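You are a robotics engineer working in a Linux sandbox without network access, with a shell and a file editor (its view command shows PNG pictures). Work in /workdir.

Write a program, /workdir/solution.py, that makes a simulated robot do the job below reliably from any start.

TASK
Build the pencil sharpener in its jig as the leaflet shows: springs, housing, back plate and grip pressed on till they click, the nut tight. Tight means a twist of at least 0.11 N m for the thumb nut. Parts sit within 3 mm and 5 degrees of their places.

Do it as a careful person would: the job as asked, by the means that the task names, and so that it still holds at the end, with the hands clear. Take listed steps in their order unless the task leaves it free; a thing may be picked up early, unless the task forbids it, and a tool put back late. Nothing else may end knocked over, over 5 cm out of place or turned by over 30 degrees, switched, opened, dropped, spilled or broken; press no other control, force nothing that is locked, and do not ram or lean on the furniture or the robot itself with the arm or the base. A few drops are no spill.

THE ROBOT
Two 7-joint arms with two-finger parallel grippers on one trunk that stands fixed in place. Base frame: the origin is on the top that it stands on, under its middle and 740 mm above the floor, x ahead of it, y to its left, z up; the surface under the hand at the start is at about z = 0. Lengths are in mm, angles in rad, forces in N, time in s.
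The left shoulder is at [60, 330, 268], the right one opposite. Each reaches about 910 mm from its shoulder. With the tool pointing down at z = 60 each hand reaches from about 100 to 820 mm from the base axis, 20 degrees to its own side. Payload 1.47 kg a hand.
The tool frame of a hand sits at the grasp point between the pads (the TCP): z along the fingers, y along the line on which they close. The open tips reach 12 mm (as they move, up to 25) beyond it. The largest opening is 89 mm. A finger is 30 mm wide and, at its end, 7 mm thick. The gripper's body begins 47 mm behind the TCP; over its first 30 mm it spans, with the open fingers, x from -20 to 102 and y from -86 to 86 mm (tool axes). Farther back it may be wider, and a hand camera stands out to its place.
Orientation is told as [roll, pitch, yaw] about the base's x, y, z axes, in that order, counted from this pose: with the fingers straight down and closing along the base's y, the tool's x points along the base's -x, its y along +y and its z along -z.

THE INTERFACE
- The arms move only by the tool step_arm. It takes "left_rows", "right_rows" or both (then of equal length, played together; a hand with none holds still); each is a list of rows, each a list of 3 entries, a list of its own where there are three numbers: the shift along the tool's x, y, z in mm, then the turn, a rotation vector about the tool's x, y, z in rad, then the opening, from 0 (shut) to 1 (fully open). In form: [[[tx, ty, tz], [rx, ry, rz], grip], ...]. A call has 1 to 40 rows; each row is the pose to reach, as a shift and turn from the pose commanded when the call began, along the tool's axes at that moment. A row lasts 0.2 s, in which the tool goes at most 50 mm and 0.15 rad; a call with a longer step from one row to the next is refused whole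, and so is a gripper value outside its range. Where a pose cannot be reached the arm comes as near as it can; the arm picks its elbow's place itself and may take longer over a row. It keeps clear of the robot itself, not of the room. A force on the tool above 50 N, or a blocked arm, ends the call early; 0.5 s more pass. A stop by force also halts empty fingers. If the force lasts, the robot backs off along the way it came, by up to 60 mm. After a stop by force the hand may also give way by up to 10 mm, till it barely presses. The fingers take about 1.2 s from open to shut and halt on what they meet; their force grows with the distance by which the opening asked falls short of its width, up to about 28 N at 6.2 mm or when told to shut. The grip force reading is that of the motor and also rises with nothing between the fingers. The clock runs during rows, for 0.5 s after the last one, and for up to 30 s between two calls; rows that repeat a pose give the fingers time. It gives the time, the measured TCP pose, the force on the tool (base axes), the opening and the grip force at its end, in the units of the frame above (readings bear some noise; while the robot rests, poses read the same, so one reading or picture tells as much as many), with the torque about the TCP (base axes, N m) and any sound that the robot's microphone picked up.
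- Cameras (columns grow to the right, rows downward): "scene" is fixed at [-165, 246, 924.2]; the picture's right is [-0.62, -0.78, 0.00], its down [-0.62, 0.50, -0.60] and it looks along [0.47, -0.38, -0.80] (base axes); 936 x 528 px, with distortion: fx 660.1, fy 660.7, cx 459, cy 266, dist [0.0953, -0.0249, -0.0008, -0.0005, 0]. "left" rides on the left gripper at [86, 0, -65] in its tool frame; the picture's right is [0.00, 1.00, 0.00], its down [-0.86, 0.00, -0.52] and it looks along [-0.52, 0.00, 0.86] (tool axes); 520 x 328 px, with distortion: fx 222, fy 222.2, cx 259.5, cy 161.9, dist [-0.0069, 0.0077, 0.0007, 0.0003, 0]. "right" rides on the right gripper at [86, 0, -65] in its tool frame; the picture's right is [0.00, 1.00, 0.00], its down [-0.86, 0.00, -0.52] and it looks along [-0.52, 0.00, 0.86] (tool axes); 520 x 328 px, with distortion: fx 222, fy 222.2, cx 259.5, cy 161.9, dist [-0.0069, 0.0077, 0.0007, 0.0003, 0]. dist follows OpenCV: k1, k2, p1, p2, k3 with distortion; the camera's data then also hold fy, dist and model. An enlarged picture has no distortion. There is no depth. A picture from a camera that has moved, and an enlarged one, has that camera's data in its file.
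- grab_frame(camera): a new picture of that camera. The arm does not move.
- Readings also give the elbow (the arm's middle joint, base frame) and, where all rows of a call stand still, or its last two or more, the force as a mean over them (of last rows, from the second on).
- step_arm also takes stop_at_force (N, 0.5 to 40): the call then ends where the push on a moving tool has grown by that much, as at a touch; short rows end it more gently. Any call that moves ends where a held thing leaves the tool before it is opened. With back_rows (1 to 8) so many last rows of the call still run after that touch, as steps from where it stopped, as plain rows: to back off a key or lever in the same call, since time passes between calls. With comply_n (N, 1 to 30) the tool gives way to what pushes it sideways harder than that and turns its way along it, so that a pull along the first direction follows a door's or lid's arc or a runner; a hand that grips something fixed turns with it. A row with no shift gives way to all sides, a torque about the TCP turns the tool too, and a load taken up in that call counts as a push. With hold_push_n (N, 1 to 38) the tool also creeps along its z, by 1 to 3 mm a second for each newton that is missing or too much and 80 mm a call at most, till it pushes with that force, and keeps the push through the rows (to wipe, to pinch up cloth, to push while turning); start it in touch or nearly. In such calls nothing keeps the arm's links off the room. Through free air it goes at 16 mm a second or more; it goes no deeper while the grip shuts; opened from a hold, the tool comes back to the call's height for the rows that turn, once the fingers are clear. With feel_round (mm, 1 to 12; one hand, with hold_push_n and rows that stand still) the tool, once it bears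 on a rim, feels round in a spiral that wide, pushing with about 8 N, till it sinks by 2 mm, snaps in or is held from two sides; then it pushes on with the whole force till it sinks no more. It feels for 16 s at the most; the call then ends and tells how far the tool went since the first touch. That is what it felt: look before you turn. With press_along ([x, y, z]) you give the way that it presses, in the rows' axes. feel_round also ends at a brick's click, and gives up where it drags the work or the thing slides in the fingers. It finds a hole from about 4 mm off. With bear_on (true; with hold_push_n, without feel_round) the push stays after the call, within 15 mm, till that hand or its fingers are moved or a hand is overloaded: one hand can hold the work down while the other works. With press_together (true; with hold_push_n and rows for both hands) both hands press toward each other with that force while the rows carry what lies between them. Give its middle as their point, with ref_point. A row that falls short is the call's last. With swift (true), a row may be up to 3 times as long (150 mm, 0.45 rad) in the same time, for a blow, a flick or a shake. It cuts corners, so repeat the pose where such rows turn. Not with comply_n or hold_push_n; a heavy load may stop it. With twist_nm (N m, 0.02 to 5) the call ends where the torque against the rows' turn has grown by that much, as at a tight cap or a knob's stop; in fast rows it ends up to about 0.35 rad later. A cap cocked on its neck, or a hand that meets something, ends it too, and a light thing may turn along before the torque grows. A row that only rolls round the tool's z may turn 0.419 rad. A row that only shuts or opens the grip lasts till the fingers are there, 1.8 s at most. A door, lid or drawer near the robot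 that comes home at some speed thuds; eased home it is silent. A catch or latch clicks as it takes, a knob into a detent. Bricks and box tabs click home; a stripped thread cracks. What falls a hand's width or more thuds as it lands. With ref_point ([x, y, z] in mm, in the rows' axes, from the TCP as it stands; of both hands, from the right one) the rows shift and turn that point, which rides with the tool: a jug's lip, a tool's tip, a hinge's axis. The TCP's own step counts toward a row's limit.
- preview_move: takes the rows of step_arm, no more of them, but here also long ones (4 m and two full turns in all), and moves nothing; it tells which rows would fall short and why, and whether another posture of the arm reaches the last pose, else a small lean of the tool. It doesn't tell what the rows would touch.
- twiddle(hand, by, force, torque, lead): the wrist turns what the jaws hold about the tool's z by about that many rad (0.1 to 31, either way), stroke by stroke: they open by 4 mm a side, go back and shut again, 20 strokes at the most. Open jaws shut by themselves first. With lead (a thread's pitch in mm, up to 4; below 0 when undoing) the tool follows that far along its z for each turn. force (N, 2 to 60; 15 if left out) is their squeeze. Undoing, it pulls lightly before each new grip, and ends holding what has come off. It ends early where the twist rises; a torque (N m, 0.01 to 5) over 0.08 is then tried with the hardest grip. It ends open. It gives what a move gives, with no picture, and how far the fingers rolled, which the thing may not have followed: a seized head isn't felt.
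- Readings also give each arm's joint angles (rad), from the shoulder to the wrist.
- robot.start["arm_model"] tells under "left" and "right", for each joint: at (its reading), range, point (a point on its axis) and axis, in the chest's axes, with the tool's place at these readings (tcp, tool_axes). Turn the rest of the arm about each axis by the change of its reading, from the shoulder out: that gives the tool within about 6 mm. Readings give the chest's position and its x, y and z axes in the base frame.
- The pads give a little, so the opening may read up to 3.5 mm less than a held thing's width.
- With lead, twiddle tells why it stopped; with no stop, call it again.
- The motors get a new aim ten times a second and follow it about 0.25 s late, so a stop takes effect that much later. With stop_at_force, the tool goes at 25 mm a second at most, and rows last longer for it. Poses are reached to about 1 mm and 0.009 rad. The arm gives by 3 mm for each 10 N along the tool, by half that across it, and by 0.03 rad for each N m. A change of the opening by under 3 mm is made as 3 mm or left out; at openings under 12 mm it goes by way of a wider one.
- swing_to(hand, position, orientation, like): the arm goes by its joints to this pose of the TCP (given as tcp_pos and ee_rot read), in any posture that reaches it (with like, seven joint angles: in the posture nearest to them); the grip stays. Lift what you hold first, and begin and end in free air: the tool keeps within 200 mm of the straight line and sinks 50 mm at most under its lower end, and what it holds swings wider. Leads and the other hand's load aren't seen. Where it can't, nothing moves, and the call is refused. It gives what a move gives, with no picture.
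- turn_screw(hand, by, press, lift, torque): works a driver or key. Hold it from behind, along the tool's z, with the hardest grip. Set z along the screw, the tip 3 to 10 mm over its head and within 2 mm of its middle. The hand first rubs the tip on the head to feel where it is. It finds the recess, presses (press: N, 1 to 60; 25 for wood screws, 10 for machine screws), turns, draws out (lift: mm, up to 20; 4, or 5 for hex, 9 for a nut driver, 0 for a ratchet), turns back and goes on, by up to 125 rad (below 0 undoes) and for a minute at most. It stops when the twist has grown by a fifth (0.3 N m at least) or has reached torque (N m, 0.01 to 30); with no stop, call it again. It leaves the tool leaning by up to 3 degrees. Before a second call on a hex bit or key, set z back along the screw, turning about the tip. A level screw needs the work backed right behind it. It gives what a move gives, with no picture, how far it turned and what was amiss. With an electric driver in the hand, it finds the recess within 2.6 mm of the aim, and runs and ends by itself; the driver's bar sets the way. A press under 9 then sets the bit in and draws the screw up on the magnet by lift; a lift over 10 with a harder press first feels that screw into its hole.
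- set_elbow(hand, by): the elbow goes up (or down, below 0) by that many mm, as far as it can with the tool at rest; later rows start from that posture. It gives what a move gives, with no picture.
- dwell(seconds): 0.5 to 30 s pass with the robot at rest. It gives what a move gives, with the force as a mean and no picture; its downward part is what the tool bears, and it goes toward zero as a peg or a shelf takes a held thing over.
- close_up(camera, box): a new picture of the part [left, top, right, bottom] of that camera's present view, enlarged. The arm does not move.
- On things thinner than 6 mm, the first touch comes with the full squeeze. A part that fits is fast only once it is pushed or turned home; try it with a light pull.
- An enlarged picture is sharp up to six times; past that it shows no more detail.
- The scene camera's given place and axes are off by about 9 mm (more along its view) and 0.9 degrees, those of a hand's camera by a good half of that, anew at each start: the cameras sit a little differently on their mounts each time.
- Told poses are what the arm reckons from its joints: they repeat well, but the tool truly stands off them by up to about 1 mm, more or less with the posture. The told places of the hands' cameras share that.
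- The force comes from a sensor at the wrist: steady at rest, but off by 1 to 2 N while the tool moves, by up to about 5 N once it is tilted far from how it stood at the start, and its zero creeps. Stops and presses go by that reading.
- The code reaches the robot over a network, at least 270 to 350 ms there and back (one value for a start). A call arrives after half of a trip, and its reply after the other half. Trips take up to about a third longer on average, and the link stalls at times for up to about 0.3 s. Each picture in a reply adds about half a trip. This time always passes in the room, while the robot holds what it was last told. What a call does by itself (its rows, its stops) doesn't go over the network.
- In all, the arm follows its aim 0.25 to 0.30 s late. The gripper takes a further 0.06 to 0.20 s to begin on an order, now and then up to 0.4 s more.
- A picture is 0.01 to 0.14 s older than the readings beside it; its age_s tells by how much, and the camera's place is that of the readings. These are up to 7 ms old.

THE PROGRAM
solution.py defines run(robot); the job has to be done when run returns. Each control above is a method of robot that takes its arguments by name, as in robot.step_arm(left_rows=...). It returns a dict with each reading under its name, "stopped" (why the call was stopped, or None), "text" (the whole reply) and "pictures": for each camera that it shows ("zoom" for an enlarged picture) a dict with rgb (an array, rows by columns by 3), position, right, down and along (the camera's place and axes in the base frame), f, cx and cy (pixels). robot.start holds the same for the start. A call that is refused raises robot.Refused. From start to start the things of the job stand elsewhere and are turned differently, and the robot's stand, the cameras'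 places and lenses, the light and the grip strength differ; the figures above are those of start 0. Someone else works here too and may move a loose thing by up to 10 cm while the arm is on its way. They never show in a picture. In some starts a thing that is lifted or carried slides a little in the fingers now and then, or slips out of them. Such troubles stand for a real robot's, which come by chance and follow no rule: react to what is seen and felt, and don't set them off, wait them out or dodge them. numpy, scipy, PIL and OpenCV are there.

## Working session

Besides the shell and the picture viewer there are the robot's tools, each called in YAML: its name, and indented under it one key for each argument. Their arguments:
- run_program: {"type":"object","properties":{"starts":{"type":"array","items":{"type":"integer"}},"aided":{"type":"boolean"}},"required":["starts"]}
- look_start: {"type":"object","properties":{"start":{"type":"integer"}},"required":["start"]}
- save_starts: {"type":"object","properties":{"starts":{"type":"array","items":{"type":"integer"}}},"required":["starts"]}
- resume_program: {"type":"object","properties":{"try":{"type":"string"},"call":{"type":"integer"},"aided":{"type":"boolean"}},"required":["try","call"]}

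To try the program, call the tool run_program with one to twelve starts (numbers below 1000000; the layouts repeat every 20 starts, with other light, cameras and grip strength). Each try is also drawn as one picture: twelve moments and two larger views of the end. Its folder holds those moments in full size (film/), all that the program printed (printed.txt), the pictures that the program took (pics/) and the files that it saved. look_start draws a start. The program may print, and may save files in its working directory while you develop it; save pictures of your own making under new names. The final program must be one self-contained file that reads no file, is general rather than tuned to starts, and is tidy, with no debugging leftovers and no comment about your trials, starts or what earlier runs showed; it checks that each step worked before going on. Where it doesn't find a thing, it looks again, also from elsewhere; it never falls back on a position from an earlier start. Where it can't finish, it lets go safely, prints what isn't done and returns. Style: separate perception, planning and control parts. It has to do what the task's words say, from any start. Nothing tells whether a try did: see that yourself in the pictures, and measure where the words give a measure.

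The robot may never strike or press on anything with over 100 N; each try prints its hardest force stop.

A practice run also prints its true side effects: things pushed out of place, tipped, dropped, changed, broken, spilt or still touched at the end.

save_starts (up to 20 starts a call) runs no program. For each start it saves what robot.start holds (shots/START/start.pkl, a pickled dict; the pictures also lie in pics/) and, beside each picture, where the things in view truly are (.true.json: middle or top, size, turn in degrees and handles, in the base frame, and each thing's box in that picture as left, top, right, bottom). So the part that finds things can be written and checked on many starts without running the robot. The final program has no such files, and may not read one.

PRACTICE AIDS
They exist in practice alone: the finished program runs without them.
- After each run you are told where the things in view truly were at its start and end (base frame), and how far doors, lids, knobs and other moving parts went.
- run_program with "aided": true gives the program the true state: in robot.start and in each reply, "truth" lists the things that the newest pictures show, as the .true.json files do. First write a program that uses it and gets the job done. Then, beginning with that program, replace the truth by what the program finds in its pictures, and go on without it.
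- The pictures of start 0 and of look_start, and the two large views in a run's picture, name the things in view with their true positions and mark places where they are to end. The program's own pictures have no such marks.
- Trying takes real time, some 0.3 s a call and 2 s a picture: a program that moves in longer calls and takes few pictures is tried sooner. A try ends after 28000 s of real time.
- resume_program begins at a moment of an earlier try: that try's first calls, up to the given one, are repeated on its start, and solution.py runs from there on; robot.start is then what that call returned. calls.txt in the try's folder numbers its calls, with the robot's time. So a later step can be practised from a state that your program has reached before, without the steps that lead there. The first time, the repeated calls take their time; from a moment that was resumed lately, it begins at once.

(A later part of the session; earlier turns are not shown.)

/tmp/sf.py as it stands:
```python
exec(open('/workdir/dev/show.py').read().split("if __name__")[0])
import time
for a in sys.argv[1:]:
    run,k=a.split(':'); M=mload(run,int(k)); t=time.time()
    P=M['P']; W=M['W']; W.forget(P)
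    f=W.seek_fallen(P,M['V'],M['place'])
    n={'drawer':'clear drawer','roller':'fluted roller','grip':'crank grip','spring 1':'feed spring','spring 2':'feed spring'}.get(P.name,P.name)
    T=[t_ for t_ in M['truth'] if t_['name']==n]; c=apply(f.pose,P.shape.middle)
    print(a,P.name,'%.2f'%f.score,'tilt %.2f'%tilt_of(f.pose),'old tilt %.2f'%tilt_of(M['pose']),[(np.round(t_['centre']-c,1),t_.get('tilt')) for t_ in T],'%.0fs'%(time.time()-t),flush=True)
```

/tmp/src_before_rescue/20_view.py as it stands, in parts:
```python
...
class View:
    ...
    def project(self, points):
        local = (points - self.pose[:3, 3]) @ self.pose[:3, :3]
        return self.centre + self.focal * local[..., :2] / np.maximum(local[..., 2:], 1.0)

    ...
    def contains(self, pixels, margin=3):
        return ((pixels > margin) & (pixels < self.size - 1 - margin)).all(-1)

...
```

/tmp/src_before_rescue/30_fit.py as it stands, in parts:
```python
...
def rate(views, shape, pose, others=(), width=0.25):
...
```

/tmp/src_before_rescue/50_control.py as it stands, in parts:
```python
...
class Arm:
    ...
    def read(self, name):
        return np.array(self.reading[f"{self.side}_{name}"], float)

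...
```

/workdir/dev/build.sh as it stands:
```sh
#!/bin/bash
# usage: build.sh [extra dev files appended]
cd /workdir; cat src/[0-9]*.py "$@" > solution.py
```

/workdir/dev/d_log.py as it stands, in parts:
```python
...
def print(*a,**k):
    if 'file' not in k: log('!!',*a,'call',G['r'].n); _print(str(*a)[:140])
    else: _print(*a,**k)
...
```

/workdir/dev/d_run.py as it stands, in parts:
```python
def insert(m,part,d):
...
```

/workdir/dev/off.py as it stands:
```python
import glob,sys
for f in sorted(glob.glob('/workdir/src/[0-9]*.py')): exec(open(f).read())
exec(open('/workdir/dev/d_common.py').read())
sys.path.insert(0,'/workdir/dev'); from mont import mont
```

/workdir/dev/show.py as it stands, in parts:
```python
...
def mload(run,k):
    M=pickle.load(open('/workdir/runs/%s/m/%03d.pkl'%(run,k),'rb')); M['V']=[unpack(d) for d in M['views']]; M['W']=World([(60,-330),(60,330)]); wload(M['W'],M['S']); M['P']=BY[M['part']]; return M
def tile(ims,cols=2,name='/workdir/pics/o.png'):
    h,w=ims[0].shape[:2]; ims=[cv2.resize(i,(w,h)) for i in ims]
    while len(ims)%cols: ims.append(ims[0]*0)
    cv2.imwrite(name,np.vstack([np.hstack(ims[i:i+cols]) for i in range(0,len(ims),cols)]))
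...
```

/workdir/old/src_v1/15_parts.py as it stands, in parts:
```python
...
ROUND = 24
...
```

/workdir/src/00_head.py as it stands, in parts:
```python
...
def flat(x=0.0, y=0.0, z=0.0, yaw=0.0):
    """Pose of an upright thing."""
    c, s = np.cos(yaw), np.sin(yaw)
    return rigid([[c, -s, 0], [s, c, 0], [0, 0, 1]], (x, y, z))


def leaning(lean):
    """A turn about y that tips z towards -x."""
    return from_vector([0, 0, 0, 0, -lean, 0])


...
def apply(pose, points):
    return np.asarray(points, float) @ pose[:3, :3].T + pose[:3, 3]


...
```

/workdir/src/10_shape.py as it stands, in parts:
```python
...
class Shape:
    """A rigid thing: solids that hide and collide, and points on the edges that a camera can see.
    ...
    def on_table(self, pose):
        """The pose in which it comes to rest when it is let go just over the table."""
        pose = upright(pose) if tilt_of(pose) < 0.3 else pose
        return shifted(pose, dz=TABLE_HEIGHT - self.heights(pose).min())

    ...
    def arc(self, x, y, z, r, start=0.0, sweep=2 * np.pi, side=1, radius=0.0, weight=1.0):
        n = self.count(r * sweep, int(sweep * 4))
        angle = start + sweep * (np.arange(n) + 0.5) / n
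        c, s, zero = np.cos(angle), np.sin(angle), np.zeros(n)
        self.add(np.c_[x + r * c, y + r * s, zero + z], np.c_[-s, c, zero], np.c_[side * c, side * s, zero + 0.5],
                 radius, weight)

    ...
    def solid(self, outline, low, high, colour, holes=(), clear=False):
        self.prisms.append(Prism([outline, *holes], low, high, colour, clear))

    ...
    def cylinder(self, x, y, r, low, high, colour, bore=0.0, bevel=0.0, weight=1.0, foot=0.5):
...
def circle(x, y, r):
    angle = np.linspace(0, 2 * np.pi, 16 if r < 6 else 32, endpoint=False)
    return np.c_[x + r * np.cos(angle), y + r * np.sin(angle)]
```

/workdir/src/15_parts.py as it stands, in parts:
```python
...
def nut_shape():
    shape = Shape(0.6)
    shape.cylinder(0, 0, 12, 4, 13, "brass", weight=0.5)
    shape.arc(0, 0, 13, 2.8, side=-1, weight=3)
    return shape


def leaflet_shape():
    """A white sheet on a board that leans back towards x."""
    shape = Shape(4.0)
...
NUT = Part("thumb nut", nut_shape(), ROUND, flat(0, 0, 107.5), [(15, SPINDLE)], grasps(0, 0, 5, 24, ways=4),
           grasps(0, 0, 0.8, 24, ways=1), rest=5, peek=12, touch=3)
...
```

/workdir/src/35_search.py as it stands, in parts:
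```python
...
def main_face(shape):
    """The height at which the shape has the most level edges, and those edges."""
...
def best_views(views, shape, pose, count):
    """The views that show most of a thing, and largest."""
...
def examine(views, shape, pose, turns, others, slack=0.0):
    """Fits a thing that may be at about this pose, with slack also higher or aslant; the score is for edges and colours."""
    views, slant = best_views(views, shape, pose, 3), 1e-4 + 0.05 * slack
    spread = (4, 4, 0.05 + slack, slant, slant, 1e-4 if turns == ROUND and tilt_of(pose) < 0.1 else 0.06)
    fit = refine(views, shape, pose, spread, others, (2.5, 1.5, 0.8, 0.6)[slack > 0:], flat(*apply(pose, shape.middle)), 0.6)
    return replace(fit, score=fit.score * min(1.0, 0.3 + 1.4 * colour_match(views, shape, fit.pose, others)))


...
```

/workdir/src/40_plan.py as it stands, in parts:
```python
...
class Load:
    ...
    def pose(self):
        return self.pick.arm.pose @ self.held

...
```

```bash
cd /workdir && cat src/20_view.py src/30_fit.py src/35_search.py
```

```text
# =============================================================================
# Perception
# =============================================================================

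class View:
    """An undistorted picture by a hand's camera (x right, y down, z along the view), and how the hand stood."""

    def __init__(self, picture, hand, mount, opening):
        self.rgb = picture["rgb"]
        self.focal = picture["f"]
        self.centre = np.array([picture["cx"], picture["cy"]])
        self.size = np.array(self.rgb.shape[1::-1])
        self.hand, self.opening, self.fingers = hand, opening, (fingers_shape(opening), hand)
        self.pose = hand @ mount
        self._slopes = {}

    @cached_property
    def channels(self):
        """Brightness and two colour differences."""
        r, g, b = cv2.split(self.rgb.astype(np.float32))
        return cv2.merge([(r + g + b) / 3, r - g, (r + g) / 2 - b])

    def free_of(self, bodies=()):
        """One in the picture; zero at its border and where the fingers or these bodies are."""
        mask = np.zeros(self.size[::-1], np.float32)
        mask[1:-1, 1:-1] = 1
        for shape, pose in (self.fingers, *bodies):
            for prism in shape.prisms:
                pixels = self.project(apply(pose, prism.corners)).clip(-9999, 9999).astype(np.int32)
                cv2.fillConvexPoly(mask, cv2.convexHull(pixels), 0)
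        return cv2.erode(mask, np.ones((7, 7)))

    @cached_property
    def clear(self):
        return self.free_of()

    def sample(self, picture, points):
        """A picture's values where these points show; zero outside it."""
        if not len(points):
            return np.zeros((0, *picture.shape[2:]))
        pixels = self.project(points).astype(np.float32)
        rows = pixels.reshape(len(pixels), -1, 2)
        values = cv2.remap(picture, rows[..., 0], rows[..., 1], cv2.INTER_LINEAR)
        return values.reshape(*pixels.shape[:-1], *picture.shape[2:])

    def tints(self, points, bodies):
        """Brightness, red over green and yellow over blue, as logarithms, at those of the points that can be seen."""
        points = points[(self.sample(self.clear, points) > 0.99) & ~hidden(points, self.pose[:3, 3], bodies)]
        r, g, b = np.log(self.sample(self.rgb, points) + 6.0).T
        return np.c_[(r + g + b) / 3, r - g, (r + g) / 2 - b]

    def project(self, points):
        local = (points - self.pose[:3, 3]) @ self.pose[:3, :3]
        return self.centre + self.focal * local[..., :2] / np.maximum(local[..., 2:], 1.0)

    def rays(self, pixels):
        pixels = (np.asarray(pixels, float) - self.centre) / self.focal
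        return np.concatenate([pixels, np.ones_like(pixels[..., :1])], -1) @ self.pose[:3, :3].T

    def onto_plane(self, pixels, z):
        rays = self.rays(pixels)
        return self.pose[:3, 3] + rays * (z - self.pose[2, 3]) / np.minimum(rays[..., 2:], -1e-3)

    def contains(self, pixels, margin=3):
        return ((pixels > margin) & (pixels < self.size - 1 - margin)).all(-1)

    def slopes(self, blur):
        """The channels' gradients by column and by row, and the brightness."""
        if blur not in self._slopes:
            picture = cv2.GaussianBlur(self.channels, (0, 0), blur)
            self._slopes[blur] = [cv2.Scharr(picture, -1, dx, 1 - dx, scale=blur / 32) for dx in (1, 0)]
            self._slopes[blur].append(picture[..., 0] + 25.0)
        return self._slopes[blur]

    def edge_strength(self, pixels, normals, offsets, blur):
        """At places along each normal: the slope across the edge, and its contrast if it runs the expected way."""
        tangents = normals[:, ::-1] * [-1, 1]
        across = along = level = 0.0
        for slide in (-1.5 * blur, 0.0, 1.5 * blur):
            at = ((pixels + slide * tangents)[:, None] + offsets[:, None] * normals[:, None]).astype(np.float32)
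            gx, gy, light = (cv2.remap(g, at[..., 0], at[..., 1], cv2.INTER_LINEAR, borderMode=cv2.BORDER_REPLICATE)
                             for g in self.slopes(blur))
            across = across + gx * normals[:, None, :1] + gy * normals[:, None, 1:]
            along = along + gx * tangents[:, None, :1] + gy * tangents[:, None, 1:]
            level = level + light
        size = np.linalg.norm(across, axis=2)
        return size, np.maximum(0.0, size - 0.8 * np.linalg.norm(along, axis=2)) / level


def hidden(points, eye, bodies):
    """Which points the bodies, as (shape, pose), hide from the eye."""
    result = np.zeros(len(points), bool)
    for shape, pose in bodies:
        back = inverse(pose)
        local, local_eye = apply(back, points), apply(back, eye)
        behind = np.flatnonzero(~result & shape.bounds.blocks(local, local_eye))
        for prism in shape.prisms:
            if len(behind) and not prism.clear:
                hit = prism.blocks(local[behind], local_eye)
                result[behind[hit]], behind = True, behind[~hit]
    return result


def contour(shape, pose, eye):
    """The shape's edge points as seen from the eye: places, tangents, outward directions and which of them exist."""
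    points, tangents, outward, radius, _ = shape.edges
    standing = (radius > 0) & (np.abs(tangents[:, 2]) > 0.99)
    points, tangents, outward = apply(pose, points), tangents @ pose[:3, :3].T, outward @ pose[:3, :3].T
    sight = unit(points - eye)
    side = unit(np.cross(tangents, sight))
    facing = (side * outward).sum(1)
    side[facing < -1e-6] *= -1
    on_corner = np.abs(outward).sum(1) > 1e-6
    exists = ~(standing & on_corner & (np.abs(facing) < 0.7))
    outward = np.where(standing[:, None], side, outward)
    on_silhouette = standing | ((outward * sight).sum(1) > -0.35)
    side = np.where(on_silhouette[:, None], side, unit(outward + 0.5 * pose[:3, 2]))
    return points + radius[:, None] * side, tangents, outward, exists


class EdgeTrace:
    """The visible edge points of a shape in one view, with the picture's edges along their normals."""

    def __init__(self, view, shape, pose, others, reach, blur=1.0):
        eye = view.pose[:3, 3]
        points, tangents, outward, exists = contour(shape, pose, eye)
        pixels = view.project(points)
        index = np.flatnonzero(exists & view.contains(pixels))
        index = index[~hidden(points[index] + 0.25 * outward[index], eye, [(shape, pose)])]
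        free = points[index] + 0.25 * outward[index] + 0.8 * unit(eye - points[index])
        index = index[~hidden(free, eye, [view.fingers, *others])]
        self.view, self.index = view, index
        self.points, self.pixels = points[index], pixels[index]
        run = view.project(self.points + 0.01 * tangents[index]) - self.pixels
        self.normals = unit(run)[:, ::-1] * [1, -1]
        self.scale = view.focal / np.linalg.norm(pose[:3, 3] - eye)
        self.weights = shape.edges[4][index] * np.minimum(1.0, np.linalg.norm(run, axis=1) / 0.01 / self.scale + 0.1)
        steps = int(np.ceil(max(4.0, reach * self.scale) / (0.6 * blur)))
        self.offsets = np.arange(-steps, steps + 1) * 0.6 * blur
        if len(index):
            size, strength = view.edge_strength(self.pixels, self.normals, self.offsets, blur)
            self._find_peaks(size, strength)

    def _find_peaks(self, size, strength):
        before, here, after = size[:, :-2], size[:, 1:-1], size[:, 2:]
        peak = (here > before) & (here >= after)
        quality = strength[:, 1:-1] ** 2
        quality = np.where(peak, quality / (quality + 0.025 ** 2), 0.0)
        bend = np.minimum(before - 2 * here + after, -1e-9)
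        place = self.offsets[1:-1] + np.clip(0.5 * (before - after) / bend, -1, 1) * (self.offsets[1] - self.offsets[0])
        best = np.argsort(-quality, axis=1)[:, :max(4, len(self.offsets) // 8)]
        self.peaks, self.quality = np.take_along_axis(place, best, 1), np.take_along_axis(quality, best, 1)

    def displacement(self, points):
        return ((self.view.project(points) - self.pixels) * self.normals).sum(-1)

    def match(self, shift, width):
        """For edge points shifted along their normals: how far off the picture's edge is, and how sure that is."""
        miss = self.peaks - shift[:, None]
        share = self.quality * np.exp(-0.5 * (miss / width) ** 2)
        total = share.sum(1)
        return (share * miss).sum(1) / (total + 1e-9), total / (total + 0.25), share.max(1)


@dataclass
class Fit:
    """A pose found in pictures, and the share of its edges that the pictures bear out."""
    pose: np.ndarray
    score: float


def best_of(fits):
    return max(fits, key=lambda fit: fit.score, default=Fit(flat(), 0.0))


def sensitivities(trace, pivot):
    """How far each edge point moves across its edge, in pixels, for small shifts and turns about the pivot."""
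    arms = trace.points - pivot[:3, 3]
    moves = [np.broadcast_to(axis, arms.shape) for axis in pivot[:3, :3].T]
    moves += [np.cross(axis, arms) for axis in pivot[:3, :3].T]
    return np.stack([trace.displacement(trace.points + 1e-4 * move) / 1e-4 for move in moves], 1)


def traces_of(views, shape, pose, others, width):
    traces = []
    for view in views:
        scale = view.focal / np.linalg.norm(pose[:3, 3] - view.pose[:3, 3])
        trace = EdgeTrace(view, shape, pose, others, 2.5 * width, 1.0 if width * scale < 5 else 2.0)
        if len(trace.index):
            traces.append(trace)
    return traces


def settle(traces, jacobians, width, spread, offset):
    """The step in the unknowns that lays the edge points on the pictures' edges, given their prior spread."""
    step = np.zeros(len(spread))
    for _ in range(8):
        matrix, pull = np.diag(spread ** -2.0), -(offset + step) / spread ** 2
        for trace, jacobian in zip(traces, jacobians):
            pixels = max(0.8, width * trace.scale)
            miss, sure, _ = trace.match(jacobian @ step, pixels)
            weight = sure * trace.weights / (3 * pixels ** 2)
            matrix += jacobian.T @ (jacobian * weight[:, None])
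            pull += jacobian.T @ (weight * miss)
        step += np.linalg.solve(matrix, pull)
    return step


def rate(views, shape, pose, others=(), width=0.25):
    traces = traces_of(views, shape, pose, others, width)
    if not traces:
        return Fit(pose, 0.0)
    found = np.concatenate([t.match(np.zeros(len(t.index)), max(1.0, width * t.scale))[2] for t in traces])
    weights = np.concatenate([t.weights for t in traces])
    return Fit(pose, float(found @ weights / (weights.sum() + 3)))


def likeliest(views, shape, poses, others, count):
    """The poses, of many rough ones, that the views bear out best."""
    return sorted(poses, key=lambda pose: -rate(views, shape, pose, others, 1.5).score)[:count]


def refine(views, shape, pose, spread, others=(), widths=(1.5, 0.8, 0.4, 0.2, 0.2), pivot=None, width=0.25):
    """Fits a shape's pose; spread is the uncertainty of the given pose along and about the pivot's axes."""
    pivot = pose if pivot is None else pivot
    spread, rest = np.array(spread, float), inverse(pivot) @ pose
    offset = np.zeros(6)
    for stage in widths:
        frame = pivot @ from_vector(offset)
        traces = traces_of(views, shape, frame @ rest, others, stage)
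        step = settle(traces, [sensitivities(trace, frame) for trace in traces], stage, spread, offset)
        offset = to_vector(from_vector(offset) @ from_vector(step))
    return rate(views, shape, pivot @ from_vector(offset) @ rest, others, width)


# Bounds on brightness, red over green and yellow over blue, as logarithms of the ratios to the table.
TINTS = {"teal": ((-3, -3, -3), (0.2, -0.1, 0.0)), "red": ((-3, 0.25, 0.0), (0.3, 3, 3)),
         "brass": ((-1, 0.04, 0.3), (1, 0.4, 1.2)), "wood": ((-0.5, 0.05, 0.15), (0.5, 0.25, 0.5)),
         "cream": ((-0.1, -0.02, 0.06), (1, 0.15, 0.3)), "black": ((-3, -0.2, -0.2), (-0.25, 0.2, 0.2))}


class EdgeMap:
    """The edges in some views as they would lie on a level plane, at 1 mm a pixel; directions are kept as doubled angles."""

    def __init__(self, views, low, high, z, known=()):
        self.low = np.floor(low)
        size = (np.ceil(high) - self.low).astype(int)
        self.edges, seen = np.zeros((*size[::-1], 2), np.float32), np.zeros(size[::-1], np.float32)
        for view in views:
            outline = view.onto_plane(view.size * [(0, 0), (1, 0), (1, 1), (0, 1)], z)[:, :2] - self.low
            first, last = outline.min(0).clip(0, size).astype(int), outline.max(0).clip(0, size).astype(int)
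            if (last - first > 8).all():
                edges, weight = self._flattened(view, view.free_of(known), self.low + first, last - first, z)
                window = np.s_[first[1]:last[1], first[0]:last[0]]
                self.edges[window] += edges * weight[..., None]
                seen[window] += weight
        self.edges /= np.maximum(seen, 0.05)[..., None]

    @staticmethod
    def _flattened(view, mask, corner, size, z):
        x, y = np.meshgrid(corner[0] + np.arange(size[0]), corner[1] + np.arange(size[1]))
        points = np.dstack([x, y, np.full(x.shape, z)])
        pixels = view.project(points).astype(np.float32)
        height = view.pose[2, 3] - z
        weight = (height / np.linalg.norm(points - view.pose[:3, 3], axis=2)) ** 2
        weight *= (weight > 0.2) * cv2.remap(mask, pixels[..., 0], pixels[..., 1], cv2.INTER_NEAREST)
        picture = cv2.GaussianBlur(view.channels, (0, 0), max(0.5, 0.4 * view.focal / height))
        picture = cv2.remap(picture, pixels[..., 0], pixels[..., 1], cv2.INTER_LINEAR, borderMode=cv2.BORDER_REPLICATE)
        picture = cv2.GaussianBlur(picture, (0, 0), 0.7)
        gx, gy = (cv2.Scharr(picture, -1, dx, 1 - dx, scale=1 / 32) for dx in (1, 0))
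        doubled = np.dstack([(gx * gx - gy * gy).sum(2), (2 * gx * gy).sum(2)])
        floor = (0.025 * (picture[..., :1] + 25.0)) ** 2
        return doubled / (np.linalg.norm(doubled, axis=2, keepdims=True) + floor), weight.astype(np.float32)

    def matches(self, points, tangents, weights, period, count):
        """The best places and yaws, as (score, x, y, yaw), for a flat figure that repeats after that period."""
        middle = (points.min(0) + points.max(0)) / 2
        radius = np.linalg.norm(points - middle, axis=1).max()
        cell = int(np.clip(round(radius / 16), 1, 4))
        rows, columns = np.array(self.edges.shape[:2]) // cell
        edges = self.edges[:rows * cell, :columns * cell].reshape(rows, cell, columns, cell, 2).mean((1, 3))
        half = int(radius / cell) + 2
        edges = cv2.copyMakeBorder(edges, half, half, half, half, cv2.BORDER_CONSTANT)
        direction, found = 2 * np.arctan2(tangents[:, 0], -tangents[:, 1]), []
        for yaw in np.arange(0, period, 2 * cell / radius) if period else [0.0]:
            turn = flat(yaw=yaw)[:2, :2]
            column, row = np.round((points - middle) @ turn.T / cell).astype(int).T + half
            figure = np.zeros((2 * half + 1, 2 * half + 1, 2), np.float32)
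            np.add.at(figure, (row, column), np.c_[np.cos(direction + 2 * yaw), np.sin(direction + 2 * yaw)] * weights[:, None])
            scores = cv2.matchTemplate(edges, figure, cv2.TM_CCORR) / weights.sum()
            for _ in range(count if not period else 3):
                _, score, _, place = cv2.minMaxLoc(scores)
                cv2.circle(scores, place, max(6, half // 2), -1.0, -1)
                centre = self.low + (np.array(place) + 0.5) * cell - 0.5
                found.append((score, centre, yaw, centre - turn @ middle))
        best = []
        for score, centre, yaw, origin in sorted(found, key=lambda match: -match[0]):
            if all(np.linalg.norm(centre - c) > radius / 2 or abs(wrap(yaw - a, period or 1)) > 0.6 for _, c, a, _ in best):
                best.append((score, centre, yaw, origin))
                if len(best) == count:
                    break
        return [(score, *origin, yaw) for score, _, yaw, origin in best]


def main_face(shape):
    """The height at which the shape has the most level edges, and those edges."""
    points, tangents, _, radius, weights = shape.edges
    heights = np.where(np.abs(tangents[:, 2]) < 0.01, points[:, 2] + radius, np.inf)
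    levels = np.unique(heights[np.isfinite(heights)].round())[::-1]
    z = max(levels, key=lambda level: weights[np.abs(heights - level) < 1.6].sum())
    near = np.abs(heights - z) < 1.6
    return float(np.mean(heights[near])), points[near, :2], tangents[near, :2], weights[near]


def best_views(views, shape, pose, count):
    """The views that show most of a thing, and largest."""
    points = apply(pose, shape.edges[0][::7])

    def worth(view):
        pixels = view.project(points)
        column, row = pixels[view.contains(pixels)].astype(int).T
        return (view.clear[row, column].sum() / len(points)) ** 2 * view.focal / np.linalg.norm(pose[:3, 3] - view.pose[:3, 3])

    worths = np.array([worth(view) for view in views])
    return [views[i] for i in np.argsort(-worths)[:count] if worths[i] > 0.05]


def share_in_view(views, shape, pose, others):
    points = apply(pose, shape.edges[0][::5] + (0, 0, 0.5))
    seen = [(view.sample(view.clear, points) > 0.5) & ~hidden(points, view.pose[:3, 3], others)
            for view in best_views(views, shape, pose, 3)]
    return float(np.any(seen, 0).mean()) if seen else 0.0


def colour_match(views, shape, pose, others):
    """The share of its upper side that shows the right tint beside the grey table, for the worst of a shape's colours."""
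    matches, bodies = {}, [(shape, pose), *others]
    rings = [at_height(circle(*pose[:2, 3], shape.radius + gap), 1.0) for gap in (8, 40, 80)]
    for view in views:
        table = next((tints for tints in (view.tints(ring, bodies) for ring in rings) if len(tints) > 3), None)
        for prism in shape.prisms:
            if prism.colour in TINTS and table is not None:
                depths = [0] if tilt_of(pose) < 0.7 else np.linspace(0, prism.high - prism.low, 8)
                points = np.vstack([prism.face(2 * shape.spacing) - (0, 0, depth) for depth in depths])
                tints = view.tints(apply(pose, points) + (0, 0, 0.5), bodies) - np.median(table, 0)
                low, high = TINTS[prism.colour]
                matches.setdefault(prism.colour, []).extend(((tints > low) & (tints < high)).all(1))
    return min([float(np.mean(found)) for found in matches.values() if len(found) > 5], default=1.0)


def examine(views, shape, pose, turns, others, slack=0.0):
    """Fits a thing that may be at about this pose, with slack also higher or aslant; the score is for edges and colours."""
    views, slant = best_views(views, shape, pose, 3), 1e-4 + 0.05 * slack
    spread = (4, 4, 0.05 + slack, slant, slant, 1e-4 if turns == ROUND and tilt_of(pose) < 0.1 else 0.06)
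    fit = refine(views, shape, pose, spread, others, (2.5, 1.5, 0.8, 0.6)[slack > 0:], flat(*apply(pose, shape.middle)), 0.6)
    return replace(fit, score=fit.score * min(1.0, 0.3 + 1.4 * colour_match(views, shape, fit.pose, others)))


def search(views, shape, turns, low, high, others):
    """The best fit for a thing that stands in full view on the table, within a rectangle and apart from the others."""
    face, points, tangents, weights = main_face(shape)
    edges = EdgeMap(views, low, high, TABLE_HEIGHT + face, others)
    matches = edges.matches(points, tangents, weights, 0.0 if turns == ROUND else 2 * np.pi / turns, 6)
    fits = [examine(views, shape, flat(x, y, TABLE_HEIGHT, yaw), turns, others)
            for score, x, y, yaw in matches if score > 0.6 * matches[0][0]]
    best = best_of(fit for fit in fits if share_in_view(views, shape, fit.pose, others) > 0.8)
    if turns == 1 and best.score > 0.2:
        best = best_of([best, *(examine(views, shape, pose, turns, others) for pose in look_alikes(shape, best.pose, turns))])
    return best


def look_alikes(shape, pose, turns):
    """The other poses in which a thing shows much the same outline: turned by quarters, and a round or fallen one end for end."""
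    middle = flat(*(shape.prisms[0].corner_min + shape.prisms[0].corner_max) / 2, shape.height / 2)
    flips = (0, np.pi) if turns == ROUND or tilt_of(pose) > 0.6 else (0,)
    quarters = range(1 if turns == ROUND else 4)
    return [pose @ middle @ leaning(flip) @ flat(yaw=quarter * np.pi / 2) @ inverse(middle) for flip in flips for quarter in quarters][1:]


def rough_shifts(views, pose):
    """The shifts of the jig (x, y) and of the camera on its mount (x, y, z) that explain where each view shows the jig's plate."""
    face, points, tangents, weights = main_face(JIG.shape)
    place, turn = pose[:2, 3], pose[:2, :2].T
    rows, misses = [np.eye(5) / 5], [np.zeros(5)]
    for view in views:
        edges = EdgeMap([view], place - 150, place + 150, pose[2, 3] + face)
        seen = np.array(edges.matches(points @ turn, tangents @ turn, weights, 0.0, 1)[0][1:3])
        sight = pose[:3, 3] - view.pose[:3, 3]
        if np.linalg.norm(seen - place) < 60:
            rows.append(np.c_[turn.T, np.c_[-np.eye(2), sight[:2] / sight[2]] @ view.pose[:3, :3]])
            misses.append(seen - place)
    return np.linalg.lstsq(np.vstack(rows), np.concatenate(misses), rcond=None)[0]


def calibrate(views, shape, pose, others, mount):
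    """Fits the camera's mount, together with the pose of the jig, which it has seen with the hand at several headings."""
    spread = np.array([10, 10, 0.05, 0.002, 0.002, 0.1, 7, 7, 7, 0.01, 0.01, 0.01])
    offset = np.zeros(12)
    offset[[0, 1, 6, 7, 8]] = rough_shifts(views, pose)
    for width in (4, 3, 2, 1.2, 0.7, 0.4, 0.25, 0.2, 0.2, None):
        frame = pose @ from_vector(offset[:6])
        for view in views:
            view.pose = view.hand @ mount @ from_vector(offset[6:])
        if width:
            traces = traces_of(views, shape, frame, others, width)
            jacobians = [np.c_[sensitivities(t, frame), -sensitivities(t, t.view.pose)] for t in traces]
            offset += settle(traces, jacobians, width, spread, offset)
    return rate(views, shape, frame, others), mount @ from_vector(offset[6:])


def find_leaflet(view, jig):
    """The leaflet is the bright board beyond the jig."""
    light = cv2.morphologyEx(view.channels[..., 0], cv2.MORPH_CLOSE, np.ones((9, 9)))
    picture = cv2.merge([np.log(cv2.GaussianBlur(light, (0, 0), 1.5) + 10), view.clear])
    points, _, outward = (column[::3] for column in LEAFLET.shape.edges[:3])
    places = at_height(grid((120, -300), (460, 300), 8), 0)
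    best = Fit(jig, 0.0)
    for yaw in np.arange(-0.7, 0.71, 0.03):
        inner, outer = (view.sample(picture, apply(jig, places[:, None] + apply(flat(yaw=yaw), points + reach * outward)))
                        for reach in (-8, 8))
        seen = inner[..., 1] * outer[..., 1]
        scores = ((inner[..., 0] - outer[..., 0]).clip(-0.2, 0.2) * seen).sum(1) / (0.2 * seen.sum(1) + 4)
        best = best_of([best, Fit(jig @ flat(*places[scores.argmax()], yaw), float(scores.max()))])
    return replace(best, pose=refine([view], LEAFLET.shape, best.pose, (5, 5, 0.1, 1e-4, 1e-4, 0.02), widths=(4, 2.5)).pose)
```

```bash
cd /workdir && cut -c1-250 /tmp/s1.txt | tail -3; cat > /tmp/n.py <<'EOF'
exec(open('/workdir/dev/show.py').read().split("if __name__")[0])
ims=[]
for run,k in(('044_start101',178),('045_start119',171)):
    M=mload(run,k); t=[t for t in M['truth'] if t['name']=='thumb nut'][0]; c=np.array(t['centre']); print(t)
    n=0
    for v in M['V']:
        p=v.project(c); s=v.focal/np.linalg.norm(c-v.pose[:3,3]); h=int(24*s)
        if v.contains(p,h*0.6) and n<3:
            n+=1; ims.append(cv2.resize(cv2.getRectSubPix(v.rgb[...,::-1].copy(),(2*h,2*h),tuple(map(float,p))),(400,400),interpolation=cv2.INTER_CUBIC))
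    while n<3: n+=1; ims.append(ims[0]*0)
tile(ims,3)
EOF
python /tmp/n.py | cut -c1-300
```

```text
043_start11:142 housing 0.85 tilt 1.58 old tilt 0.02 [(array([-1.4,  0.5, -0.1]), 90)] 16s
043_start4:100 drawer 0.35 tilt 1.55 old tilt 0.01 [(array([ 0. , -0.3, -0.4]), 90)] 26s
043_start0:84 drawer 0.17 tilt 1.56 old tilt 0.27 [(array([207.6, -38.5,   6.5]), 74)] 23s
{'name': 'thumb nut', 'centre': [250.0, -477.0, 7.0], 'size': [24.0, 24.0, 13.0], 'yaw': 25.0, 'tilt': 180, 'foot_top_z': [0.0, 13.0]}
{'name': 'thumb nut', 'centre': [137.0, -276.0, 7.0], 'size': [24.0, 24.0, 13.0], 'yaw': -27.0, 'tilt': 0, 'foot_top_z': [0.0, 13.0]}
```

View /workdir/pics/o.png

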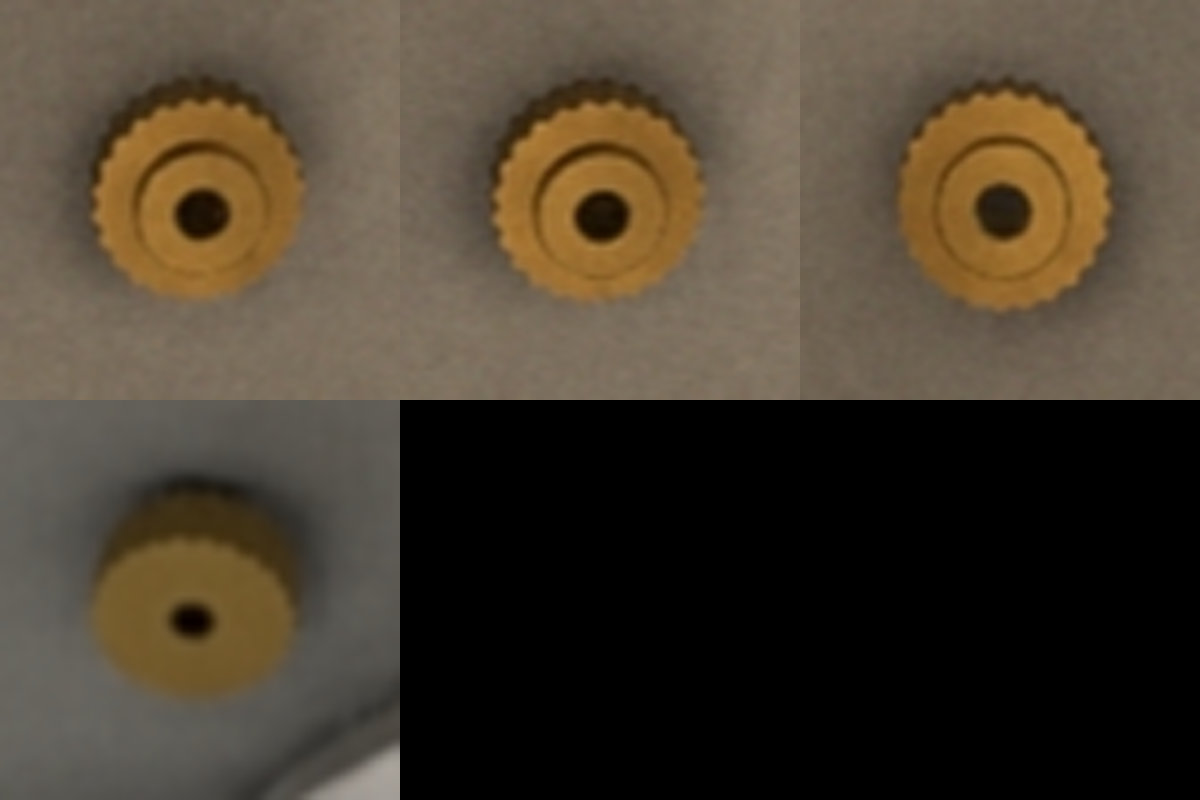

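```bash
cd /workdir && python - <<'EOF'
import sys
sys.path.insert(0,'dev'); from rep import rep
rep('15_parts.py','''    shape.arc(0, 0, 13, 2.8, side=-1, weight=3)
    return shape
''','''    shape.arc(0, 0, 13, 2.8, side=-1, weight=3)
    shape.solid(circle(0, 0, 7.2), 0, 4, "brass", [circle(0, 0, 2.8)])
    shape.arc(0, 0, 0, 7.2)
    shape.arc(0, 0, 0, 2.8, side=-1, weight=2)
    return shape
''')
EOF
dev/build.sh; cat > /tmp/n.py <<'EOF'
exec(open('/workdir/dev/show.py').read().split("if __name__")[0])
print(main_face(NUT.shape)[0])
for run,k in(('044_start101',178),('045_start119',171),('045_start119',172)):
    M=mload(run,k); t=[t for t in M['truth'] if t['name']=='thumb nut'][0]; c=np.array(t['centre'])
    for r in (6.8,7,7.2,7.5):
        shape = Shape(0.6)
        shape.cylinder(0, 0, 12, 4, 13, "brass", weight=0.5)
        shape.arc(0, 0, 13, 2.8, side=-1, weight=3)
        shape.solid(circle(0, 0, r), 0, 4, "brass", [circle(0, 0, 2.8)])
        shape.arc(0, 0, 0, r)
        shape.arc(0, 0, 0, 2.8, side=-1, weight=2)
        o=[]
        for tilt in (0,np.pi):
            p=shape.on_table(flat(*c[:2])@leaning(tilt)); f=examine(M['V'],shape,p,ROUND,[],0.3)
            o.append('%.2f/%.2f z%.1f'%(f.score,rate(best_views(M['V'],shape,f.pose,3),shape,f.pose).score,apply(f.pose,shape.middle)[2]))
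        print(run,k,r,o)
EOF
python /tmp/n.py | cut -c1-300; python /tmp/sf.py 045_start119:171 045_start119:172 044_start101:178 | cut -c1-200
```

```text
13.0
044_start101 178 6.8 ['0.70/0.70 z5.6', '0.76/0.75 z5.7']
044_start101 178 7 ['0.70/0.70 z5.6', '0.74/0.73 z5.8']
044_start101 178 7.2 ['0.70/0.70 z5.6', '0.71/0.70 z5.9']
044_start101 178 7.5 ['0.70/0.70 z5.6', '0.66/0.65 z6.1']
045_start119 171 6.8 ['0.81/0.81 z6.8', '0.46/0.46 z6.9']
045_start119 171 7 ['0.81/0.81 z6.8', '0.46/0.46 z6.9']
045_start119 171 7.2 ['0.81/0.81 z6.8', '0.46/0.46 z6.9']
045_start119 171 7.5 ['0.81/0.81 z6.8', '0.46/0.46 z6.9']
045_start119 172 6.8 ['0.91/0.91 z6.9', '0.53/0.53 z6.9']
045_start119 172 7 ['0.91/0.91 z6.9', '0.52/0.52 z6.9']
045_start119 172 7.2 ['0.91/0.91 z6.9', '0.52/0.52 z6.9']
045_start119 172 7.5 ['0.91/0.91 z6.9', '0.50/0.50 z6.9']
045_start119:171 thumb nut 0.80 tilt 0.01 old tilt 3.13 [(array([-2. , -0.1,  0.2]), 0)] 3s
045_start119:172 thumb nut 0.83 tilt 0.01 old tilt 0.01 [(array([-0.7,  0.4,  0.1]), 0)] 9s
044_start101:178 thumb nut 0.70 tilt 0.01 old tilt 3.13 [(array([ 0.2, -0.3,  1.3]), 180)] 17s
```

```bash
cd /workdir && sed -i 's/for r in (6.8,7,7.2,7.5)/for r in (6.3,6.5,6.7)/; s/,(.045_start119.,171),(.045_start119.,172))/,)/' /tmp/n.py && python /tmp/n.py | cut -c1-200; grep -n "== fit the thumb" -A60 runs/044_start101/log.txt | cut -c1-170 | sed -n '1,70p' | grep -v "locate_jig\|line_up"
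```

```text
13.0
044_start101 178 6.3 ['0.70/0.70 z5.6', '0.71/0.70 z5.7']
044_start101 178 6.5 ['0.70/0.70 z5.6', '0.74/0.73 z5.7']
044_start101 178 6.7 ['0.70/0.70 z5.6', '0.75/0.75 z5.7']
309:== fit the thumb nut call 565 t 907.1 real 1211 cpu 93 pics 164
310-   approach right FETCH [150.52  -0.59  65.39   0.     0.15] w24 aside8 lean0.15 c0.4 t921.2
311-  166 locate thumb nut 0.78 [-2.7 -2.0 -0.0|-0.000 -0.000 -0.000] True truth[-0.   0.   0.1] yaw -99.0 tilt 0
312-  167 locate thumb nut 0.77 [-0.7 0.1 0.0|-0.000 -0.000 -0.000] True truth[ 0.7 -0.1  0.1] yaw -99.0 tilt 0
313-  168 locate_held thumb nut 0.79 (firm 0.79 loose 0.79) [0.4 0.2 -0.8|0.002 0.006 -0.001]  truth[0.8 0.1 0.1] yaw -100.0 tilt 0
314-   # 578 step_arm stopped in row 1 (right hand): the held thing left the tool; the commanded pose is now the measured one  [180.7, -414.6, 52.2] t 929.6
315-!! Setback in 'fit the thumb nut': the part slipped out of the fingers. call 578
316-   seek thumb nut 0.81 [ 181.63 -416.22]
317-   seek_fallen 169 thumb nut 0.81 at [ 181.73 -416.26   -0.15] tilt 0.02 views 6 truth[0.4 0.2 0.7] yaw -115.0 tilt 0
318-   approach right FETCH [149.6   -0.62  64.83  -0.     0.13] w24 aside8 lean0.15 c0.5 t975.4
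319-  170 locate thumb nut 0.79 [0.6 0.4 0.0|-0.000 0.000 -0.000] True truth[ 0.6 -0.4  0.6] yaw -115.0 tilt 0
320-  171 locate thumb nut 0.77 [-0.7 0.3 0.1|0.000 -0.000 -0.000] True truth[1.  0.3 0.6] yaw -115.0 tilt 0
321-  172 locate_held thumb nut 0.76 (firm 0.76 loose 0.77) [-0.1 0.3 -0.4|0.002 -0.006 0.001]  truth[ 1.1 -0.7  0.4] yaw -115.0 tilt 0
322-  173 locate_held thumb nut 0.76 (firm 0.76 loose 0.76) [-0.1 0.3 -0.4|0.002 -0.005 0.001]  truth[0.7 0.4 0.6] yaw -115.0 tilt 0
323-   grasp w 23.5 now 23.5 F[-0.7  0.5 -0.4]
324-  174 locate_held thumb nut 0.76 (firm 0.76 loose 0.76) [-0.1 0.3 -0.4|0.002 -0.005 0.001]  truth[0.7 0.4 0.6] yaw -115.0 tilt 0
325-   # 617 step_arm touch  [264.3, -451.6, 27.6] t 1000.8
326-   set_down [238.09  -0.53  62.6   -0.08   0.15]
327-   approach right fit [241.87  -0.54  63.27   0.    -0.  ] w24 aside0.0 lean0.0 c0.0 t1010.2
328-  175 locate thumb nut 0.77 [1.1 0.3 -0.0|-0.000 -0.000 0.000] True truth[ 0.4 -0.2  0.1] yaw -113.0 tilt 0
329-  176 locate thumb nut 0.78 [-0.1 0.0 -0.0|-0.000 -0.000 0.000] True truth[ 0.5 -0.2  0.1] yaw -113.0 tilt 0
330-  177 locate_held thumb nut 0.79 (firm 0.79 loose 0.79) [0.4 0.3 0.2|0.001 0.006 0.003]  truth[ 0.1 -0.3  0.2] yaw -113.0 tilt 0
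331-   # 629 step_arm stopped in row 1 (right hand): the held thing left the tool; the commanded pose is now the measured one  [267.9, -455.5, 58.7] t 1017.9
332-!! Setback in 'fit the thumb nut': the part slipped out of the fingers. call 629
333-   seek thumb nut 0.58 [ 250.31 -476.9 ]
334-   seek_fallen 178 thumb nut 0.73 at [ 250.   -476.68   12.05] tilt 3.13 views 6 truth[-0.  -0.4  1.5] yaw 25.0 tilt 180
335-   approach right FETCH [260.18  -0.99  62.59   1.97  -1.1 ] w24 aside-16 lean-1.1 c0.5 t1066.8
336-  179 locate thumb nut 0.64 [1.1 -0.4 0.0|0.000 0.000 0.004] True truth[-1.1 -0.6  1.5] yaw 25.0 tilt 180
337-  180 locate thumb nut 0.52 [-0.4 0.3 -0.0|-0.000 -0.000 -0.001] True truth[-0.7 -0.4  1.5] yaw 25.0 tilt 180
338-  181 locate_held thumb nut 0.46 (firm 0.46 loose 0.56) [-0.3 0.7 0.2|0.002 -0.002 -0.002]  truth[-0.9  0.6  0.5] yaw 30.0 tilt 179
339-  182 locate_held thumb nut 0.47 (firm 0.47 loose 0.57) [-0.3 0.6 0.1|0.002 -0.001 -0.002]  truth[-0.7  0.4 -0.2] yaw 30.0 tilt 179
340-   grasp w 22.4 now 22.4 F[-0.5  0.1 -0.5]
341-  183 locate_held thumb nut 0.48 (firm 0.48 loose 0.57) [-0.4 0.6 0.1|0.002 -0.001 -0.002]  truth[-0.7  0.4 -0.2] yaw 30.0 tilt 179
342-   # 668 step_arm touch  [281.3, -437.6, 29.4] t 1099.3
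343-   set_down [245.26  -0.46  64.4    1.43   0.48]
344-   approach right FETCH [262.49  -0.97  74.88   1.95  -1.1 ] w24 aside-16 lean-1.1 c0.4 t1112.9
345-  184 locate thumb nut 0.73 [-1.0 -0.6 1.0|-0.013 0.024 -0.000] True truth[-0.9  0.3 -1.3] yaw -33.0 tilt 90
346-  185 locate thumb nut 0.80 [-0.1 -0.1 -0.3|0.002 -0.005 0.000] True truth[-0.9 -0.1 -1.3] yaw -33.0 tilt 90
347-  186 locate_held thumb nut 0.80 (firm 0.80 loose 0.82) [0.1 0.3 -0.2|0.004 0.004 -0.003]  truth[-0.1  0.1 -1.3] yaw -33.0 tilt 90
348-  187 locate_held thumb nut 0.80 (firm 0.80 loose 0.82) [0.1 0.3 -0.2|0.004 0.003 -0.003]  truth[-0.3  0.9 -1.3] yaw -33.0 tilt 90
349-   grasp w 22.1 now 22.1 F[-0.4 -0.1 -0.6]
350-  188 locate_held thumb nut 0.79 (firm 0.79 loose 0.81) [0.1 0.3 -0.2|0.004 0.004 -0.003]  truth[-0.3  0.9 -1.3] yaw -33.0 tilt 90
351-   # 690 step_arm touch  [275.6, -444.8, 29.3] t 1142.4
352-   set_down [244.22  -0.49  64.3    1.49   0.48]
353-   approach right fit [243.77  -0.55  63.27   0.    -0.  ] w24 aside0.0 lean0.0 c0.0 t1153.0
354-  189 locate thumb nut 0.77 [0.4 -1.6 -0.0|0.000 -0.000 -0.000] True truth[0.1 0.2 0.1] yaw -100.0 tilt 0
355-  190 locate thumb nut 0.78 [-0.5 -0.1 -0.0|0.000 -0.000 0.000] True truth[ 0.4 -0.2  0.1] yaw -100.0 tilt 0
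356-  191 locate_held thumb nut 0.80 (firm 0.80 loose 0.80) [0.3 0.2 -0.2|0.006 0.006 0.001]  truth[ 0.9 -0.5  0.2] yaw -99.0 tilt 0
357-  192 locate_held thumb nut 0.78 (firm 0.78 loose 0.78) [0.3 0.2 -0.2|0.006 0.007 0.001]  truth[ 0.7 -0.1 -0.4] yaw -99.0 tilt 0
358-   grasp w 22.1 now 22.1 F[-0.7  0.1 -0.5]
359-  193 locate_held thumb nut 0.80 (firm 0.71 loose 0.80) SLID [0.6 0.2 -3.0|0.005 0.011 0.001]  truth[ 0.7 -0.5  0.3] yaw -67.0 tilt 0
360-  194 locate_held thumb nut 0.85 (firm 0.71 loose 0.85) SLID [1.0 0.2 -3.5|0.005 0.012 0.001]  truth[ 1.  -0.6  0.7] yaw -67.0 tilt 0
361-  195 locate_held thumb nut 0.83 (firm 0.83 loose 0.83) [0.9 0.2 -3.5|0.005 0.010 0.001]  truth[ 1.7 -0.4  0.7] yaw -67.0 tilt 0
362-!! Setback in 'fit the thumb nut': the thumb nut has slid in the fingers. call 712
363-  196 locate_held thumb nut 0.79 (firm 0.79 loose 0.80) [1.0 0.2 -3.4|0.005 0.009 0.001]  truth[ 1.1 -0.   0.2] yaw -67.0 tilt 0
364-   # 721 step_arm touch  [329.3, -199.8, 32.6] t 1192.2
365-   set_down [298.47   0.45  67.6   -1.23  -0.  ]
366-   approach right fit [298.44   0.45  63.27  -1.57  -0.  ] w24 aside0.0 lean0.0 c0.4 t1202.8
367-  197 locate thumb nut 0.77 [1.1 0.2 -0.0|-0.000 -0.000 0.000] True truth[ 0.5 -0.9  0.1] yaw -112.0 tilt 0
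368-  198 locate thumb nut 0.77 [0.3 -0.4 -0.0|-0.000 -0.000 0.000] True truth[ 0.6 -0.4  0.2] yaw -112.0 tilt 0
369-  199 locate_held thumb nut 0.76 (firm 0.76 loose 0.77) [0.2 0.3 -0.4|0.001 0.010 -0.002]  truth[ 0.1 -1.1  0.2] yaw -112.0 tilt 1
```

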